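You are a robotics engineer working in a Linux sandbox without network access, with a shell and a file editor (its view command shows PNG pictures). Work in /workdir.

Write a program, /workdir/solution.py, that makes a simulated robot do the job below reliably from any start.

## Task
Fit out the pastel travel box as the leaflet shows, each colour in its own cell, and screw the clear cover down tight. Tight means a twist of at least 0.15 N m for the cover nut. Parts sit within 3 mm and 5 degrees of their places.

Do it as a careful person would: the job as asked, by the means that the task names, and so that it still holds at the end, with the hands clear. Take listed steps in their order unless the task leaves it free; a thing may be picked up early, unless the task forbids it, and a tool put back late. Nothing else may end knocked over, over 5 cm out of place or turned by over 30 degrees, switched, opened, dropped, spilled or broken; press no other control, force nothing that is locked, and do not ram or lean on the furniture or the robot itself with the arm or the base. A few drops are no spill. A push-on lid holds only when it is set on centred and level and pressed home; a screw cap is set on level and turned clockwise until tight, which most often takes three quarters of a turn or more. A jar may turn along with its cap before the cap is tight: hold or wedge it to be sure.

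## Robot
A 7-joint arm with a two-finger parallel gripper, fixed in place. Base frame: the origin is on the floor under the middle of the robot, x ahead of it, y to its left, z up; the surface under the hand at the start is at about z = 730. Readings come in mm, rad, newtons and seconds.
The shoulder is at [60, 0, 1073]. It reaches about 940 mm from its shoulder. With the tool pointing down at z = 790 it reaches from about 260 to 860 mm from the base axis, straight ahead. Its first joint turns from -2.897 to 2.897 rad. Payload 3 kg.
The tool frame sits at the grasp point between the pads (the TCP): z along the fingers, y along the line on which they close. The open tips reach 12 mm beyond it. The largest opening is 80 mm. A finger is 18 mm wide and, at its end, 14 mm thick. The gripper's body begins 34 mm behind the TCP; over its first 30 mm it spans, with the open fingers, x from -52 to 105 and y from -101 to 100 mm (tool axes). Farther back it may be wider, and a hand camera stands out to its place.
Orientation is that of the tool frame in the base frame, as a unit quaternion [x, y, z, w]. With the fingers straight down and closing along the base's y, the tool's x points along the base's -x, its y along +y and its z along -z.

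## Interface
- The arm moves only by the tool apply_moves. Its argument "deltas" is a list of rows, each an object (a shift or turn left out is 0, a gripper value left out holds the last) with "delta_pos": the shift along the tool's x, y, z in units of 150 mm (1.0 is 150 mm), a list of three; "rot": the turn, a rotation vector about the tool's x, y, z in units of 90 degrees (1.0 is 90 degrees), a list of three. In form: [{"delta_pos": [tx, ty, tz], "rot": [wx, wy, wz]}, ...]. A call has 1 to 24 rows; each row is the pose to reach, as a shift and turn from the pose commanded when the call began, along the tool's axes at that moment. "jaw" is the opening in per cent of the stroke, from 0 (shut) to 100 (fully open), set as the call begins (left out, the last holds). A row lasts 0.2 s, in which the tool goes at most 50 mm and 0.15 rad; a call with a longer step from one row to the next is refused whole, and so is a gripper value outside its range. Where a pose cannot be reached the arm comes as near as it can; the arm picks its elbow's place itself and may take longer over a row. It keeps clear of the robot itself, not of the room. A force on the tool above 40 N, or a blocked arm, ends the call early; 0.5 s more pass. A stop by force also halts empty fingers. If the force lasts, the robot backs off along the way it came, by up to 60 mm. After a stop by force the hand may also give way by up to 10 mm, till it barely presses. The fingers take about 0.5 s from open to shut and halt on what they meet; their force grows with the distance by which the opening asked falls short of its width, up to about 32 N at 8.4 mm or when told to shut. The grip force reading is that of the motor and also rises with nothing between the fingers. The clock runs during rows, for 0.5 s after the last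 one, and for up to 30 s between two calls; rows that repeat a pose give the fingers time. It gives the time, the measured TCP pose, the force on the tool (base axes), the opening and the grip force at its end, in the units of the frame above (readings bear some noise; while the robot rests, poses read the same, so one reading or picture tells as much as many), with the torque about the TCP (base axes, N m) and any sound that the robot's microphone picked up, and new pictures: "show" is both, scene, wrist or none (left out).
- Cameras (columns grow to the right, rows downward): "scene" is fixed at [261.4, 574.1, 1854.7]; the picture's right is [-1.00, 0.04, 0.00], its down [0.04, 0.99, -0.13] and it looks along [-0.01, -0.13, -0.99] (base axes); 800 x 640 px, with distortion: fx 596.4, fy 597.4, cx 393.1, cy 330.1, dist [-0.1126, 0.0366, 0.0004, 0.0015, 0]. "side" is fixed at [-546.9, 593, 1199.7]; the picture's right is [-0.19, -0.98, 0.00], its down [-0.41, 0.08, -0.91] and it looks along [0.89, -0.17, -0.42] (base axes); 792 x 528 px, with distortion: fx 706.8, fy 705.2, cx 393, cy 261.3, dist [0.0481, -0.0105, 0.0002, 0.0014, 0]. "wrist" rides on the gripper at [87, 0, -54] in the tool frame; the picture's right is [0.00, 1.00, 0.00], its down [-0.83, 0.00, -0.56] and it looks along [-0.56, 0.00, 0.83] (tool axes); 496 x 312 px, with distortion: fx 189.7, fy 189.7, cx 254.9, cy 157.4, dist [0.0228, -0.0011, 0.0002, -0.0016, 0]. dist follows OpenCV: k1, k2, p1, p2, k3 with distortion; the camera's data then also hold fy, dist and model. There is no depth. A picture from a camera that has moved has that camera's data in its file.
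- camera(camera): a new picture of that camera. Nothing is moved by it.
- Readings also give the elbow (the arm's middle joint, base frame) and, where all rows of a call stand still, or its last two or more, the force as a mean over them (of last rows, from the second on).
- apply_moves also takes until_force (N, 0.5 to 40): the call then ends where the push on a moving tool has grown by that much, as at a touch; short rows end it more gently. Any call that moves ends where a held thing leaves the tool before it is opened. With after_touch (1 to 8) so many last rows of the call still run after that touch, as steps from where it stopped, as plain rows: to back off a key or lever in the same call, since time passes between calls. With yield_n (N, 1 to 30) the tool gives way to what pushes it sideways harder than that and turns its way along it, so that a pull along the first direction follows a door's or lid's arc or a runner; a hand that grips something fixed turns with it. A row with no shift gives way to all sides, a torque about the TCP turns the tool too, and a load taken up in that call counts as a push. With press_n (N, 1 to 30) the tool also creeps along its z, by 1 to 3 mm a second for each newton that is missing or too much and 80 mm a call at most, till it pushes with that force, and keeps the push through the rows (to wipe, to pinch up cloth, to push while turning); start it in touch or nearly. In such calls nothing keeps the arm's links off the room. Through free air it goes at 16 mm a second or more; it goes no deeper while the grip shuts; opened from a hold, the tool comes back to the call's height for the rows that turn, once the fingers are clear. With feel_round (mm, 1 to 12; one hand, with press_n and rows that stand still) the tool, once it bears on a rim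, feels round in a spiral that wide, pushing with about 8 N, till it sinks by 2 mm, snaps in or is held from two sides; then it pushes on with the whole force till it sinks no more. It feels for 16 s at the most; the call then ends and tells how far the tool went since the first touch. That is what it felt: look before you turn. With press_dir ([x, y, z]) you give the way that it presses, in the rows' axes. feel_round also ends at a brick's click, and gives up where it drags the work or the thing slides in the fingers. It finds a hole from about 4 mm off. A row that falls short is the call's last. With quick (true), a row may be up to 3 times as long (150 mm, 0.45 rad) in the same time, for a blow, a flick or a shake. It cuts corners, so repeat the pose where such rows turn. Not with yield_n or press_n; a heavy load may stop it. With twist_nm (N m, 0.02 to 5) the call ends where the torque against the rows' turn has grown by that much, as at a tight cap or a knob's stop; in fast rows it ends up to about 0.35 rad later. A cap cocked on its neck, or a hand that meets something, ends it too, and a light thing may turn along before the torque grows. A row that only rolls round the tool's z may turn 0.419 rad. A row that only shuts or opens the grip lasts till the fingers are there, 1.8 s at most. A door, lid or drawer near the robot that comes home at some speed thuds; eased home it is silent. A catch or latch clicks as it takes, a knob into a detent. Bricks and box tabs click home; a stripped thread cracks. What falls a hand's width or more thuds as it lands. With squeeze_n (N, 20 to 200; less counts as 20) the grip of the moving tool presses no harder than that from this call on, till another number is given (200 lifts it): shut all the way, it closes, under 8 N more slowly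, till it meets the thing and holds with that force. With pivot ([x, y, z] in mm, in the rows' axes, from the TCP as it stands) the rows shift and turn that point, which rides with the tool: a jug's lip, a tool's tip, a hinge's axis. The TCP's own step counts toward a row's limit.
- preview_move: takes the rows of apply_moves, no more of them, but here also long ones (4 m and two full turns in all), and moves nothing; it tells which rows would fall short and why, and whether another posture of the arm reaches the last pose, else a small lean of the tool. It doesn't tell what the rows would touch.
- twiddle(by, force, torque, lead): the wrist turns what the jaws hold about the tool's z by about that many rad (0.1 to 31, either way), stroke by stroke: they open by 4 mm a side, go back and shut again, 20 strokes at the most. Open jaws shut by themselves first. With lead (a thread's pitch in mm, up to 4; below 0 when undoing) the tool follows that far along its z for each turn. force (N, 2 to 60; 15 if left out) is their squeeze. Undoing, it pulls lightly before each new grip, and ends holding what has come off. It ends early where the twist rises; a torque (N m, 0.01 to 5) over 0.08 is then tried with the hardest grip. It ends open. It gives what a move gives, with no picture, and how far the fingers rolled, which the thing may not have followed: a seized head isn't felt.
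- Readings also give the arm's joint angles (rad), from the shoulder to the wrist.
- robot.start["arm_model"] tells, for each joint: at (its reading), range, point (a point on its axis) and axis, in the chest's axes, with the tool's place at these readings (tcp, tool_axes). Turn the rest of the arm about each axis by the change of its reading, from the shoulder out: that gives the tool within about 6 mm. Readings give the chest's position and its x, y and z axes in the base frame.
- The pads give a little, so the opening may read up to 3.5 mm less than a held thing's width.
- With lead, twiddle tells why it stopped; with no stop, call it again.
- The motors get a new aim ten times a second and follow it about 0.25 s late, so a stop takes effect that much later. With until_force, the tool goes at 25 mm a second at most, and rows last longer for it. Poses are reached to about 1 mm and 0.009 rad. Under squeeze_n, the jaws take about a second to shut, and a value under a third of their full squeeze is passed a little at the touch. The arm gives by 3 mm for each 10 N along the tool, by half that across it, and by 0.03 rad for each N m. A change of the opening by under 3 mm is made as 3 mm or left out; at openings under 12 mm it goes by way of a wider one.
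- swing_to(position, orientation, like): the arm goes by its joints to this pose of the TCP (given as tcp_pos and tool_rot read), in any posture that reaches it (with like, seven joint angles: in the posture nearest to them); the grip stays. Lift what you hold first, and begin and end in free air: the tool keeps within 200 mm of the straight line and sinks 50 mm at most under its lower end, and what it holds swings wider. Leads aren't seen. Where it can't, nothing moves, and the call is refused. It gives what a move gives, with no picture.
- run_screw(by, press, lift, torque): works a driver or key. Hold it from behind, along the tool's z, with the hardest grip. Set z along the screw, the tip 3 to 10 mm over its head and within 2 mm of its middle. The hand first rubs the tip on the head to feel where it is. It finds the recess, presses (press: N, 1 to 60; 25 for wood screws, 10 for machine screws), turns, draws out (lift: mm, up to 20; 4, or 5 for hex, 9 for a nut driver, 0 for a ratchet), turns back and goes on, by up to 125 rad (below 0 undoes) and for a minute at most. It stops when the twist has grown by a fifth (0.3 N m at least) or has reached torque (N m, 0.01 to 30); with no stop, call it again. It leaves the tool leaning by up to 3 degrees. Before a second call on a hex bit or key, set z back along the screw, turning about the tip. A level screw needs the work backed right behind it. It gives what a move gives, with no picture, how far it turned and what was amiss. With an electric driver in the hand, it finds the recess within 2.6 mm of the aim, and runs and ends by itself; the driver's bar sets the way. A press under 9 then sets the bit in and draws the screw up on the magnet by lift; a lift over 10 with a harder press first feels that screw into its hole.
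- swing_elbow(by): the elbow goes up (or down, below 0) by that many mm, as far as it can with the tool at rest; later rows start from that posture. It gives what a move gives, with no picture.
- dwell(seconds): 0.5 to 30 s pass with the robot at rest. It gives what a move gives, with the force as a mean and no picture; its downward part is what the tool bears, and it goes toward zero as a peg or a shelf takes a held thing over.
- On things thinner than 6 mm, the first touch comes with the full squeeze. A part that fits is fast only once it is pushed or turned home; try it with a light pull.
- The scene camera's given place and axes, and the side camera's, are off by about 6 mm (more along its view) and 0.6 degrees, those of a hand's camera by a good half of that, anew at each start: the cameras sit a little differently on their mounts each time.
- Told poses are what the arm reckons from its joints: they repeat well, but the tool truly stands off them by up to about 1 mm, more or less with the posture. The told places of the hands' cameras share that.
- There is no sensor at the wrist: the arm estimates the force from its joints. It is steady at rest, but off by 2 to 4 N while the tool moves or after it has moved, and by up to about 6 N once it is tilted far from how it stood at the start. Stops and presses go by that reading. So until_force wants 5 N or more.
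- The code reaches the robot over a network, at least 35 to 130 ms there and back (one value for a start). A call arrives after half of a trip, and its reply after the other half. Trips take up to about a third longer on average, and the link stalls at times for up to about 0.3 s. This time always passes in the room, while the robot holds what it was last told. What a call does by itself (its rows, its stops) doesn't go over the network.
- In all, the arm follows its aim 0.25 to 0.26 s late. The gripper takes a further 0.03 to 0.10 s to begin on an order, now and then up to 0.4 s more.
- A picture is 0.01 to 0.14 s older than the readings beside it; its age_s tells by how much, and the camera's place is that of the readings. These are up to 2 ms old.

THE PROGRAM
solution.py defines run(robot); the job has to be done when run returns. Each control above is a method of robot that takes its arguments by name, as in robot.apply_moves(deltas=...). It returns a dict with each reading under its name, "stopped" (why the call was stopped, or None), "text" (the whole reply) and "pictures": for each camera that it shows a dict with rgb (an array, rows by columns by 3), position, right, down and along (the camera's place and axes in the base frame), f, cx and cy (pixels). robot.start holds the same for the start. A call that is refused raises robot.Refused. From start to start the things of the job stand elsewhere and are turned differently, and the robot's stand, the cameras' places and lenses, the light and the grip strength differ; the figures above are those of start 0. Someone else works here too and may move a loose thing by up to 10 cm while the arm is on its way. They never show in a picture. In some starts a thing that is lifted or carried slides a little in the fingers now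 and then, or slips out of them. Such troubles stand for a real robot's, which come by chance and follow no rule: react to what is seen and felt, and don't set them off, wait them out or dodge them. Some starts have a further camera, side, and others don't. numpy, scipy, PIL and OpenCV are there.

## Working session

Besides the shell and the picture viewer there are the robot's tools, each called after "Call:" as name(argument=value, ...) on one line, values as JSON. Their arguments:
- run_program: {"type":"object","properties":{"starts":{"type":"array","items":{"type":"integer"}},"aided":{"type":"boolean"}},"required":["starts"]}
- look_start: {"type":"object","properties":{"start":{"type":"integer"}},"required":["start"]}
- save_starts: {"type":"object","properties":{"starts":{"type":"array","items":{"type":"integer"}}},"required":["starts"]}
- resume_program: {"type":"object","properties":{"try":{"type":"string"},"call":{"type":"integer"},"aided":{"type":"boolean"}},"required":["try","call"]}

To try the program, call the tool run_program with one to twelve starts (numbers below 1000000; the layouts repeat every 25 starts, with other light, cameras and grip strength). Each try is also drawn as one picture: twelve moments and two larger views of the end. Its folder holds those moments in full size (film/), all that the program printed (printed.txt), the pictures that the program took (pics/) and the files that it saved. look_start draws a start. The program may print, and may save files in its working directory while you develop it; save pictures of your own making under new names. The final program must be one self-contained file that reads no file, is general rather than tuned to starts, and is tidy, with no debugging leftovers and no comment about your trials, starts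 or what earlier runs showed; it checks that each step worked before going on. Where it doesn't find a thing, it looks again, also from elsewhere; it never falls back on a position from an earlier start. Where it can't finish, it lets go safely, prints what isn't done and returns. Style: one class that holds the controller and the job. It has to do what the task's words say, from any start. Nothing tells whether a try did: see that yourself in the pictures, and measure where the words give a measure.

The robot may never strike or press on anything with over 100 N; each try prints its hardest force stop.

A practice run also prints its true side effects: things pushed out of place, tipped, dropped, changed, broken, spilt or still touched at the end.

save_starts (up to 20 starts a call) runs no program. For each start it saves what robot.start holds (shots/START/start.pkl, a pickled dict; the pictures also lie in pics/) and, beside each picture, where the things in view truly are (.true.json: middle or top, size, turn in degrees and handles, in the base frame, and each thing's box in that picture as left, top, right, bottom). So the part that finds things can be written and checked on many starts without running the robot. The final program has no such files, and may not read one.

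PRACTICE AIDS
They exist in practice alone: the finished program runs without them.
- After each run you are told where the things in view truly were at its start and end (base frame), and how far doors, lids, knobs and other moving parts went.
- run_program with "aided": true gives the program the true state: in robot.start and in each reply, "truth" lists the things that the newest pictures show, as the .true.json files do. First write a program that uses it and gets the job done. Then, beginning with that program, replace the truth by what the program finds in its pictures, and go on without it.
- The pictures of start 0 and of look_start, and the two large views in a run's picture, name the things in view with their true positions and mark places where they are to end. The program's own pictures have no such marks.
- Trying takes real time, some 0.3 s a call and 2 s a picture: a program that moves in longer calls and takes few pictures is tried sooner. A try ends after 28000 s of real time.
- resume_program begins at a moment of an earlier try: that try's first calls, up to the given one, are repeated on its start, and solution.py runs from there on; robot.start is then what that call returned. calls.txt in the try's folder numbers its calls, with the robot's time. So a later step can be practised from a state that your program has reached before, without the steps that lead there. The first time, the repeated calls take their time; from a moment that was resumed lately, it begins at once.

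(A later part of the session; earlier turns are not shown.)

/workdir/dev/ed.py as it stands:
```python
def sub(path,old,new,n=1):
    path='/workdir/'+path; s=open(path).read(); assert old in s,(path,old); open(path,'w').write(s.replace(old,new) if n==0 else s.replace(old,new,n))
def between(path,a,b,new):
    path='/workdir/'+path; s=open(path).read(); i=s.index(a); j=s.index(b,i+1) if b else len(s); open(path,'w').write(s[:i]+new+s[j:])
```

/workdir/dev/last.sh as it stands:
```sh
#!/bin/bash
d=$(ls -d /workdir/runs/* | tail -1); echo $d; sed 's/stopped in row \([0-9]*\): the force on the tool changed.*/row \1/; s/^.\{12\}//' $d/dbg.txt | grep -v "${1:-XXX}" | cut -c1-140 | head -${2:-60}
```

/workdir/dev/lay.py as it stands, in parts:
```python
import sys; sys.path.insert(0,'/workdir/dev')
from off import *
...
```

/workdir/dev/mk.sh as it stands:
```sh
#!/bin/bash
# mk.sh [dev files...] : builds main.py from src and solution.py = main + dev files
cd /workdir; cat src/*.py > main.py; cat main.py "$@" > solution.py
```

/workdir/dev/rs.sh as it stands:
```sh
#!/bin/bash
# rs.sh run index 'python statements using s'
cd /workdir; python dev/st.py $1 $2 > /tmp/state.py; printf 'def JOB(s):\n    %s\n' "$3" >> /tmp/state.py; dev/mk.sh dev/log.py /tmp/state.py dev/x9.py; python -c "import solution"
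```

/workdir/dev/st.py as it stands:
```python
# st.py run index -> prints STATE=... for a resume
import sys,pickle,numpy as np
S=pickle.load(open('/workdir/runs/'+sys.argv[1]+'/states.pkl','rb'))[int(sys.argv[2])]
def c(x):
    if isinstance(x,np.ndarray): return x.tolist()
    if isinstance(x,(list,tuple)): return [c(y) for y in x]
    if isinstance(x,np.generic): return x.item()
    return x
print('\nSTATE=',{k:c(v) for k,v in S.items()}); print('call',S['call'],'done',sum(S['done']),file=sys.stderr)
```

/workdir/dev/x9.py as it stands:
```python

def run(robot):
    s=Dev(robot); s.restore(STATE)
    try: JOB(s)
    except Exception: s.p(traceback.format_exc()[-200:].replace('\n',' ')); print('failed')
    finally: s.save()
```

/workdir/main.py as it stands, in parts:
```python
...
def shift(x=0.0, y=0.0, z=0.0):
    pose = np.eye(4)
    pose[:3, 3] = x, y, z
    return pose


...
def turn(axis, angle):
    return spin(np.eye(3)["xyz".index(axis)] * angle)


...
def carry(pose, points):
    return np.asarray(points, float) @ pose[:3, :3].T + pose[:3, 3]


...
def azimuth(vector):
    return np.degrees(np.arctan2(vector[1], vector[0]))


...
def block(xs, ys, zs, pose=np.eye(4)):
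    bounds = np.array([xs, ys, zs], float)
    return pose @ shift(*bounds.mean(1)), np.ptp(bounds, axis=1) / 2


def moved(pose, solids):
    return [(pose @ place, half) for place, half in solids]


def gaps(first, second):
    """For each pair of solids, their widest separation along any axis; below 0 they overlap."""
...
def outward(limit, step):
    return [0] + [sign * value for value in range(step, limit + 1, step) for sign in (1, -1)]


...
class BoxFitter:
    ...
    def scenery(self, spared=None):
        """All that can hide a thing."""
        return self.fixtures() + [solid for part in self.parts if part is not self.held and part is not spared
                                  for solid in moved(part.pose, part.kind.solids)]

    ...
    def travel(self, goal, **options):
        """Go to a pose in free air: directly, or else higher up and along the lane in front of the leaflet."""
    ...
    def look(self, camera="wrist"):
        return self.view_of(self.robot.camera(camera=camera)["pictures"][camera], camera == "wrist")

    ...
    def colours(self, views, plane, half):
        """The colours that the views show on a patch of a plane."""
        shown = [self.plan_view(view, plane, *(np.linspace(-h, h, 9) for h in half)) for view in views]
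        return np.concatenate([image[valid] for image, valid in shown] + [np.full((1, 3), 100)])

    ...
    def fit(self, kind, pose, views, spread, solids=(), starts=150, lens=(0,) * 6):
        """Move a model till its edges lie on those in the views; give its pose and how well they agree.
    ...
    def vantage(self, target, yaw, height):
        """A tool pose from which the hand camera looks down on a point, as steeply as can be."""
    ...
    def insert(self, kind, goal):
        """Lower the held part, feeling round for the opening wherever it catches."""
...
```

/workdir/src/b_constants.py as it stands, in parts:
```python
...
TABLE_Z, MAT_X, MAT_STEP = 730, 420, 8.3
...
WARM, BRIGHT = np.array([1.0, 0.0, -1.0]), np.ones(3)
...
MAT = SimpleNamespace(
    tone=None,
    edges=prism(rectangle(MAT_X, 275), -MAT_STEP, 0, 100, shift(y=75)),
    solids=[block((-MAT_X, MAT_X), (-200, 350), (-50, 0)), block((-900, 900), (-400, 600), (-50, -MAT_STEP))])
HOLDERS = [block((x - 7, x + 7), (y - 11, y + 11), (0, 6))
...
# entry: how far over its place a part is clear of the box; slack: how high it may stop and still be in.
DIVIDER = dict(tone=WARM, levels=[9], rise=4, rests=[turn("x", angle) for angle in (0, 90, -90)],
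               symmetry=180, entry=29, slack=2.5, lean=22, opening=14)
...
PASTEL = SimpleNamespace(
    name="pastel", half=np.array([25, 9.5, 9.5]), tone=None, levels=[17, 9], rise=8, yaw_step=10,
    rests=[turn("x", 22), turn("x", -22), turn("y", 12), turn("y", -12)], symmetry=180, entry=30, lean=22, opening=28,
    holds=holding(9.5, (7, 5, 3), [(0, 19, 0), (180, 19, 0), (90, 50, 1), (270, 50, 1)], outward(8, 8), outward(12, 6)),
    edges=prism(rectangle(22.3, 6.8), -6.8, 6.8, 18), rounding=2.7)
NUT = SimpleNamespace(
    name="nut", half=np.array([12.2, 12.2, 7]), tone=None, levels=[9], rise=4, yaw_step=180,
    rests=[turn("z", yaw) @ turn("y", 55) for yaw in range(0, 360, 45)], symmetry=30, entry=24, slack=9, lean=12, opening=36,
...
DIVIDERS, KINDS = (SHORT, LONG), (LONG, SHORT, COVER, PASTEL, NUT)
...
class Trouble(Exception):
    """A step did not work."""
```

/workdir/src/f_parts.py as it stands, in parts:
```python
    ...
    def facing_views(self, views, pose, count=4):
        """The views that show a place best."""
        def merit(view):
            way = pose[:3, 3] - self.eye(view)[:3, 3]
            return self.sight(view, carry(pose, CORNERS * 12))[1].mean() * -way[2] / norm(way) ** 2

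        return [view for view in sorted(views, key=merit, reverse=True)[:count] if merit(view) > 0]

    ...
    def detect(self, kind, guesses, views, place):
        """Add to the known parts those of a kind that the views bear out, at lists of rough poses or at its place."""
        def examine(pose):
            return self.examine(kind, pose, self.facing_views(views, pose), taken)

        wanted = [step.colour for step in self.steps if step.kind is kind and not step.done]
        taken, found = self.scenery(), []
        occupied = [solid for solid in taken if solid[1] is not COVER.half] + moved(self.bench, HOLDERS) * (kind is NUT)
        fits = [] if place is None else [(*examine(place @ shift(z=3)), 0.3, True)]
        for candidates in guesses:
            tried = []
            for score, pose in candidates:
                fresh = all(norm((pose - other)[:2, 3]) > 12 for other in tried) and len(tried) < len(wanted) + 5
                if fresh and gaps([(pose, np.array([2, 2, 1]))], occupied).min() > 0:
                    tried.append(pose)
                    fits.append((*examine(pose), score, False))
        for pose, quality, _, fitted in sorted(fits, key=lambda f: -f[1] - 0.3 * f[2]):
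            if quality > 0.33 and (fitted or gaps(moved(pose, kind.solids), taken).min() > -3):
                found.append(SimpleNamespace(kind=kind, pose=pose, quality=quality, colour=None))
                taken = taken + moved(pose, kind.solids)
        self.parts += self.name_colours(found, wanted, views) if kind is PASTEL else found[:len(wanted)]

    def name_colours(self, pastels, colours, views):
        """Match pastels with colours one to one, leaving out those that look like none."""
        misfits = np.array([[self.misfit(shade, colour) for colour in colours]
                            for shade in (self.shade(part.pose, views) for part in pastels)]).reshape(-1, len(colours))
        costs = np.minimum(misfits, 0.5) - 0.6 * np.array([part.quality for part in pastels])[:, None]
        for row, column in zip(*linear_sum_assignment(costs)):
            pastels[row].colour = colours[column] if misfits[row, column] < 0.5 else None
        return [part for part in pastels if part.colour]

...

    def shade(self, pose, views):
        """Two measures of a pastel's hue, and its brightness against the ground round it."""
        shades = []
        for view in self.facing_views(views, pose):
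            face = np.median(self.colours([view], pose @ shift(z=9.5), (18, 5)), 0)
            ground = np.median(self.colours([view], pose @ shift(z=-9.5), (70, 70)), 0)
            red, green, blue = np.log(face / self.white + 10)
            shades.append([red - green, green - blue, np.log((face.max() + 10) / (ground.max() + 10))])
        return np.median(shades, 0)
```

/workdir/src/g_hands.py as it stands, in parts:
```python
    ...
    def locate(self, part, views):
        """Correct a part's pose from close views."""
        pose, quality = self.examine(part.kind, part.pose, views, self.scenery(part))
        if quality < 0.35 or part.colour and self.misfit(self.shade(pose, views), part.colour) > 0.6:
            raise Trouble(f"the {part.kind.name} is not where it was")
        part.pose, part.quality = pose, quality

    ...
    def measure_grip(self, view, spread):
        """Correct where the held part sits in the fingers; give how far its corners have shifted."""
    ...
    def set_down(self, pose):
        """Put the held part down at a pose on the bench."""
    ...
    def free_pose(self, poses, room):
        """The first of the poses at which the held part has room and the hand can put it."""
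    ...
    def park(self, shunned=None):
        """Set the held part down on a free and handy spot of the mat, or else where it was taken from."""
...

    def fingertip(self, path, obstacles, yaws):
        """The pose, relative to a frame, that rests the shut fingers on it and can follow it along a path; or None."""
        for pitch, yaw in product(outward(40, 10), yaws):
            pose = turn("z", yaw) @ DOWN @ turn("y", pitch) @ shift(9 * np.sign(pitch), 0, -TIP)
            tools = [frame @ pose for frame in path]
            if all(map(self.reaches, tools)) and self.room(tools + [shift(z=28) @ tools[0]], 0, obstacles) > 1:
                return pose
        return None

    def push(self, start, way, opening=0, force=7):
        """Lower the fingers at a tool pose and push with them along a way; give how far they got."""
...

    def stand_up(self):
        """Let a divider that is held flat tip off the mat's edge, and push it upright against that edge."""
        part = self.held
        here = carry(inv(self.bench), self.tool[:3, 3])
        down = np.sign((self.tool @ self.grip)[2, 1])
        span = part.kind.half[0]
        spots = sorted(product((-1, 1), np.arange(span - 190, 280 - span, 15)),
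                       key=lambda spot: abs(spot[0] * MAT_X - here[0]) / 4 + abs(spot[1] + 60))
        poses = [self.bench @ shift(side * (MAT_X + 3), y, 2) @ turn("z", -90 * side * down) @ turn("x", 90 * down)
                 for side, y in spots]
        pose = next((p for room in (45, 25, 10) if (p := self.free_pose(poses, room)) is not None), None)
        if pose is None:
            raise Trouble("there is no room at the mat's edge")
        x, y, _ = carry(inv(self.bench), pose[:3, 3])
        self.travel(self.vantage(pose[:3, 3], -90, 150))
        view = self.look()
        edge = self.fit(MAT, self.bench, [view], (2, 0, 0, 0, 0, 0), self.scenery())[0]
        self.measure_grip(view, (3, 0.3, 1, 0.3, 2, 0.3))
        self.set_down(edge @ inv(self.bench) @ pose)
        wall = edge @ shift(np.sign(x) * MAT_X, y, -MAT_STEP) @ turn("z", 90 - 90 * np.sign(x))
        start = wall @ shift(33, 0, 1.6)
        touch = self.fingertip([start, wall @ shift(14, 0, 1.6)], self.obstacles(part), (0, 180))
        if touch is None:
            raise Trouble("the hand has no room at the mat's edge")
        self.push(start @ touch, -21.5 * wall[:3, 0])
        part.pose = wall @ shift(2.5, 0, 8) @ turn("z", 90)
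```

```bash
cd /workdir && cat > /tmp/e.py <<'E'
import sys; sys.path.insert(0,'/workdir/dev')
from ed import *
sub('src/b_constants.py','solids=[block((-MAT_X, MAT_X), (-200, 350)','solids=[block((-MAT_X - 2, MAT_X + 2), (-200, 350)')
sub('src/b_constants.py','DIVIDER = dict(tone=WARM,','DIVIDER = dict(tone=WARM, hue=(0.135, 0.24),')
sub('src/b_constants.py','name="nut", half=np.array([12.2, 12.2, 7]), tone=None,','name="nut", half=np.array([12.2, 12.2, 7]), tone=None, hue=(0.2, 0.8),')
between('src/f_parts.py','    def shade',None,'''    def shade(self, kind, pose, views):
        """Two measures of a part's hue, and its brightness against the ground round it."""
        shades, top = [], kind.half[2] * (kind not in DIVIDERS)
        for view in self.facing_views(views, pose):
            face = np.median(self.colours([view], pose @ shift(z=top), kind.half[:2] * 0.6), 0)
            ground = np.median(self.colours([view], pose @ shift(z=-top), (70, 70)), 0)
            red, green, blue = np.log(face / self.white + 10)
            shades.append([red - green, green - blue, np.log((face.max() + 10) / (ground.max() + 10))])
        return np.median(shades or [np.zeros(3)], 0)

    def has_hue(self, kind, pose, views):
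        """Whether a divider or a nut has the colour of its material."""
        if not hasattr(kind, "hue"):
            return True
        hue = self.shade(kind, pose, views)[:2]
        return norm(hue) > 0.4 * norm(kind.hue) and abs(azimuth(hue) - azimuth(kind.hue)) < 15

''')
sub('src/f_parts.py','self.shade(part.pose, views)','self.shade(PASTEL, part.pose, views)')
sub('src/g_hands.py','self.shade(pose, views)','self.shade(PASTEL, pose, views)')
sub('src/f_parts.py','''            if quality > 0.33 and (fitted or gaps(moved(pose, kind.solids), taken).min() > -3):''',
'''            free = fitted or gaps(moved(pose, kind.solids), taken).min() > -3
            if quality > 0.33 and free and self.has_hue(kind, pose, views):''')
between('src/g_hands.py','    def stand_up',None,'''    def stand_up(self):
        """Let a divider that is held flat tip off the mat's edge, and push it upright against that edge."""
        part, obstacles = self.held, self.obstacles()
        here = carry(inv(self.bench), self.tool[:3, 3])
        down = np.sign((self.tool @ self.grip)[2, 1])
        brink = shift(2.5, 0, MAT_STEP + 2) @ turn("z", -90 * down) @ turn("x", 90 * down)
        start, span = shift(33, 0, 1.6), part.kind.half[0]
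        spots = sorted(product((-1, 1), np.arange(span - 190, 280 - span, 15)),
                       key=lambda spot: abs(spot[0] * MAT_X - here[0]) / 4 + abs(spot[1] + 60))
        for room, (side, y) in product((25, 8), spots):
            wall = self.bench @ shift(side * MAT_X, y, -MAT_STEP) @ turn("z", 90 - 90 * side)
            if self.free_pose([wall @ brink], room) is None:
                continue
            touch = self.fingertip([wall @ start @ shift(x) for x in (4, -10, -18)], obstacles, (0, 180))
            if touch is not None:
                break
        else:
            raise Trouble("there is no room at the mat's edge")
        self.travel(self.vantage(wall[:3, 3], -90, 150))
        view = self.look()
        wall = self.fit(MAT, self.bench, [view], (2, 0, 0, 0, 0, 0), self.scenery())[0] @ inv(self.bench) @ wall
        self.measure_grip(view, (3, 0.3, 1, 0.3, 2, 0.3))
        self.set_down(wall @ brink)
        self.push(wall @ start @ touch, -21.5 * wall[:3, 0])
        part.pose = wall @ shift(2.5, 0, 8) @ turn("z", 90)

''')
E
python /tmp/e.py && dev/rs.sh 023_start5 2 'globals().update(ATTEMPTS=2); s.persist(s.install,s.steps[2])'
```

```text
call 127 done 2
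```

Call:
resume_program(try="023_start5", call=127, aided=true)

```text
start 5: the program ran to its end; ended at 344 s after 100 calls; force stops 0; side effects: none; picture: runs/029_start5/film.png
truly, at the start (base frame, mm): pastel travel box middle [590.0, 63.0, 764.0], turned -89.0 degrees; short divider middle [725.0, 497.0, 739.0], turned -24.0 degrees; short divider middle [711.0, 372.0, 747.0], turned -58.0 degrees; short divider middle [720.0, -39.0, 747.0], turned -89.0 degrees; long divider middle [445.0, 60.0, 747.0], turned -89.0 degrees; long divider middle [481.0, 61.0, 747.0], turned -89.0 degrees; jumbo pastel middle [575.0, 356.0, 748.0], turned -90.0 degrees; jumbo pastel middle [462.0, 594.0, 739.0], turned -115.0 degrees; jumbo pastel middle [575.0, 261.0, 748.0], turned -128.0 degrees; jumbo pastel middle [424.0, 423.0, 748.0], turned -69.0 degrees; jumbo pastel middle [502.0, 258.0, 748.0], turned 21.0 degrees; jumbo pastel middle [634.0, 357.0, 748.0], turned -92.0 degrees; jumbo pastel middle [476.0, 528.0, 739.0], turned -142.0 degrees; jumbo pastel middle [661.0, 268.0, 748.0], turned -155.0 degrees; jumbo pastel middle [524.0, 323.0, 748.0], turned 9.0 degrees; jumbo pastel middle [640.0, 408.0, 748.0], turned 172.0 degrees
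truly, at the end (base frame, mm): pastel travel box middle [590.0, 63.0, 764.0], turned -89.0 degrees; short divider middle [657.0, 488.0, 737.0], turned -179.0 degrees; short divider middle [600.0, 63.0, 755.0], turned 1.0 degrees; short divider middle [599.0, 127.0, 755.0], turned 1.0 degrees; long divider middle [445.0, 60.0, 747.0], turned -89.0 degrees; long divider middle [481.0, 61.0, 747.0], turned -89.0 degrees; jumbo pastel middle [575.0, 356.0, 748.0], turned -90.0 degrees; jumbo pastel middle [462.0, 594.0, 739.0], turned -115.0 degrees; jumbo pastel middle [575.0, 261.0, 748.0], turned -128.0 degrees; jumbo pastel middle [424.0, 423.0, 748.0], turned -69.0 degrees; jumbo pastel middle [502.0, 258.0, 748.0], turned 21.0 degrees; jumbo pastel middle [634.0, 357.0, 748.0], turned -92.0 degrees; jumbo pastel middle [476.0, 528.0, 739.0], turned -142.0 degrees; jumbo pastel middle [661.0, 268.0, 748.0], turned -155.0 degrees; jumbo pastel middle [524.0, 323.0, 748.0], turned 9.0 degrees; jumbo pastel middle [640.0, 408.0, 748.0], turned 172.0 degrees
failed
```

```bash
cd /workdir && dev/last.sh "^     *[a-z]* [01]\.\|divider 0\.\| box " 40
```

```text
/workdir/runs/029_start5
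 == 2 short divider real 0
   locate [0]  [-431.4 132.3 0.9 | 64.3 p5.1 r-85.8] 0.57
   locate [0, 1]  [-432.1 132.5 0.4 | 64.5 p5.0 r-85.6] 0.6
   take [-452.0 90.0 10.7 | 65.1 p35.1 r1.5] gap 2.9 cost 8.1 direct False t 0.4 w 14.8 [32.1 -0.0 34.8 | -0.0 p30.0 r90.0]
   TROUBLE there is no room at the mat's edge
 == recover
 regain 2 [0.1 0.1 0.0 | 0.0 p0.0 r0.0]
 set down [-220.0 -170.0 2.0 | 0.1 p0.0 r-90.0]
 STOP [-264.1 -170.9 15.8 | 0.2 p30.2 r-0.0] F [0.2 0.8 0. ] w 14.8 row 5
 regain 3 [0.4 0.2 0.0 | 0.0 p0.0 r0.0]
 survey 18 to pic 27
 == 2 short divider real 90
   locate [28]  [-218.6 -171.1 2.4 | -0.3 p0.0 r-90.0] 0.63
   locate [29]  [-218.9 -170.8 2.4 | -0.5 p0.0 r-90.0] 0.62
   locate [29, 30]  [-218.9 -170.6 2.4 | -0.4 p-0.0 r-90.0] 0.6
   take [-218.9 -170.8 13.4 | -0.5 p0.0 r0.0] gap 1.4 cost 7.2 direct False t 1.9 w 14.8 [-0.1 0.0 11.4 | 0.0 p0.0 r90.0]
   grip 31 [-0.2 -0.8 11.0 | -0.1 p0.1 r89.9] 0.53 0.5 0.9
   set down [-422.5 64.0 2.0 | -90.0 p0.0 r-90.0]
   STOP [-423.7 63.0 14.0 | -89.6 p0.1 r0.1] F [ 2.3 -1.3  2.6] w 14.8 row 5
   push [-459.8 64.0 6.7 | -0.0 p-10.0 r0.0] [21.5 -0.   0. ]
   pushed 22.0
   locate [32]  [-418.4 65.4 -0.7 | -91.3 p-1.8 r88.9] 0.45
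   locate [32, 33]  [-426.2 63.4 3.7 | -90.4 p0.3 r-89.8] 0.35
   locate [32, 34]  [-426.2 63.4 3.7 | -90.4 p0.3 r-89.8] 0.35
   take [-428.2 61.4 13.9 | -88.8 p-9.6 r-9.3] gap 2.8 cost 5.2 direct False t 2.0 w 25.9 
   TROUBLE the short divider is not where it was
           ~~~~~~~~~~~~~~^^^^^^^^^^^^   File "solution.py", line 923, in locate     raise Trouble(f"the {part.kind.name} is not where it was
```

```bash
cd /workdir && cat > /tmp/e.py <<'E'
import sys; sys.path.insert(0,'/workdir/dev')
from ed import *
sub('src/g_hands.py','def fingertip(self, path, obstacles, yaws):','def fingertip(self, path, obstacles, yaws, lean=40):')
sub('src/g_hands.py','product(outward(40, 10), yaws)','product(outward(lean, 10), yaws)')
sub('src/g_hands.py','''        for room, (side, y) in product((25, 8), spots):''','''        for (room, lean), (side, y) in product(((25, 0), (8, 0), (8, 10)), spots):''')
sub('src/g_hands.py','for x in (4, -10, -18)], obstacles, (0, 180))','for x in (4, -12)], obstacles, (0, 180), lean)')
sub('src/g_hands.py','''            raise Trouble("there is no room at the mat's edge")''','''            return self.park()''')
sub('src/g_hands.py','-21.5 * wall[:3, 0])','-33 * wall[:3, 0])')
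E
python /tmp/e.py && dev/rs.sh 023_start5 2 'globals().update(ATTEMPTS=2); s.persist(s.install,s.steps[2])'
```

```text
call 127 done 2
```

Call:
resume_program(try="023_start5", call=127)

```text
start 5: the program ran to its end; ended at 276 s after 63 calls; force stops 0; side effects: none; picture: runs/030_start5/film.png
truly, at the start (base frame, mm): pastel travel box middle [590.0, 63.0, 764.0], turned -89.0 degrees; short divider middle [725.0, 497.0, 739.0], turned -24.0 degrees; short divider middle [711.0, 372.0, 747.0], turned -58.0 degrees; short divider middle [720.0, -39.0, 747.0], turned -89.0 degrees; long divider middle [445.0, 60.0, 747.0], turned -89.0 degrees; long divider middle [481.0, 61.0, 747.0], turned -89.0 degrees; jumbo pastel middle [575.0, 356.0, 748.0], turned -90.0 degrees; jumbo pastel middle [462.0, 594.0, 739.0], turned -115.0 degrees; jumbo pastel middle [575.0, 261.0, 748.0], turned -128.0 degrees; jumbo pastel middle [424.0, 423.0, 748.0], turned -69.0 degrees; jumbo pastel middle [502.0, 258.0, 748.0], turned 21.0 degrees; jumbo pastel middle [634.0, 357.0, 748.0], turned -92.0 degrees; jumbo pastel middle [476.0, 528.0, 739.0], turned -142.0 degrees; jumbo pastel middle [661.0, 268.0, 748.0], turned -155.0 degrees; jumbo pastel middle [524.0, 323.0, 748.0], turned 9.0 degrees; jumbo pastel middle [640.0, 408.0, 748.0], turned 172.0 degrees
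truly, at the end (base frame, mm): pastel travel box middle [590.0, 63.0, 764.0], turned -89.0 degrees; short divider middle [602.0, -1.0, 755.0], turned -179.0 degrees; short divider middle [600.0, 63.0, 755.0], turned 1.0 degrees; short divider middle [599.0, 127.0, 755.0], turned 1.0 degrees; long divider middle [445.0, 60.0, 747.0], turned -89.0 degrees; long divider middle [481.0, 61.0, 747.0], turned -89.0 degrees; jumbo pastel middle [575.0, 356.0, 748.0], turned -90.0 degrees; jumbo pastel middle [462.0, 594.0, 739.0], turned -115.0 degrees; jumbo pastel middle [575.0, 261.0, 748.0], turned -128.0 degrees; jumbo pastel middle [424.0, 423.0, 748.0], turned -69.0 degrees; jumbo pastel middle [502.0, 258.0, 748.0], turned 21.0 degrees; jumbo pastel middle [634.0, 357.0, 748.0], turned -92.0 degrees; jumbo pastel middle [476.0, 528.0, 739.0], turned -142.0 degrees; jumbo pastel middle [661.0, 268.0, 748.0], turned -155.0 degrees; jumbo pastel middle [524.0, 323.0, 748.0], turned 9.0 degrees; jumbo pastel middle [640.0, 408.0, 748.0], turned 172.0 degrees
```

```bash
cd /workdir && dev/last.sh "^     *[a-z]* [01]\.\|divider 0\.\| box " 40
```

```text
/workdir/runs/030_start5
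 == 2 short divider real 0
   locate [0]  [-431.6 132.6 0.7 | 65.5 p4.0 r-86.6] 0.57
   locate [0, 1]  [-432.2 132.3 0.3 | 64.4 p4.9 r-85.8] 0.58
   take [-454.4 82.7 10.2 | 65.7 p24.0 r0.5] gap 3.7 cost 7.3 direct False t 0.7 w 14.8 [45.8 -0.0 31.1 | 0.0 p20.0 r90.0]
   set down [-220.0 -170.0 2.0 | 4.6 p0.0 r-90.0]
   STOP [-272.8 -174.5 15.4 | 5.0 p20.1 r-0.2] F [ 2.8 -0.4  1.7] w 14.8 row 5
   locate [2]  [-219.8 -169.3 2.4 | 5.0 p0.0 r-90.0] 0.62
   locate [3]  [-219.7 -169.5 2.4 | 4.9 p0.0 r-90.0] 0.63
   locate [3, 4]  [-219.7 -169.2 2.4 | 5.1 p-0.0 r-90.0] 0.55
   take [-219.7 -169.5 13.4 | 4.9 p0.0 r0.0] gap 1.4 cost 7.2 direct False t 2.3 w 14.8 [0.3 0.0 10.7 | 0.0 p0.0 r90.0]
   grip 5 [-0.2 -0.8 10.0 | -0.0 p0.1 r89.9] 0.55 0.49 1.2
   set down [-422.1 34.0 2.0 | -90.0 p0.0 r-90.0]
   STOP [-422.4 33.1 13.2 | -89.6 p-0.2 r-0.1] F [ 2.5 -0.8  0.6] w 14.8 row 5
   push [-452.6 34.0 5.3 | -0.0 p0.0 r0.0] [33. -0.  0.]
   STOP [-433.7 32.8 6.2 | 0.1 p0.1 r0.1] F [-0.1 -2.1 -1.4] w 0.0 row 7
   pushed 18.4
   locate [6]  [-423.5 34.7 -0.6 | -90.4 p-0.2 r-6.7] 0.55
   locate [6, 7]  [-422.2 34.1 -0.1 | -90.3 p0.0 r0.0] 0.5
   locate [6, 8]  [-422.1 34.2 0.0 | -90.2 p0.0 r0.0] 0.58
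   take [-422.2 34.1 14.9 | -90.3 p0.0 r-0.0] gap 2.9 cost 1.8 direct True t 1.0 w 2.9 [0.2 -0.0 14.9 | 0.0 p0.0 r-0.0]
   grip 9 [0.2 -0.6 15.1 | -0.1 p0.0 r-0.0] 0.34 0.4 0.8
   grip 10 [0.3 -0.7 15.4 | -0.0 p0.1 r0.0] 0.46 0.52 0.3
   goal [63.3 0.3 32.4 | -90.0 p0.1 r-0.0] off [0.2 0.2 -25.0 | 0.0 p0.1 r0.2]
   STOP [63.3 0.7 34.1 | -90.0 p0.0 r-0.2] F [ 1.7 -0.3  1. ] w 2.9 row 8
   STOP [64.0 41.3 36.9 | -90.0 p0.0 r-0.2] F [-0.3 -0.6  3.1] w 0.0 row 8
   proud -0.1
   STOP [64.1 -40.9 37.0 | -90.0 p0.0 r-0.2] F [1.5 0.8 2.5] w 0.0 row 8
   proud 0.0
   inspect 11 [-0.2 -0.1 -0.0 | -0.1 p0.0 r0.0] 0.71
```

```bash
cd /workdir && dev/mk.sh dev/log.py && python -c "import solution"
```

```text
(no output)
```

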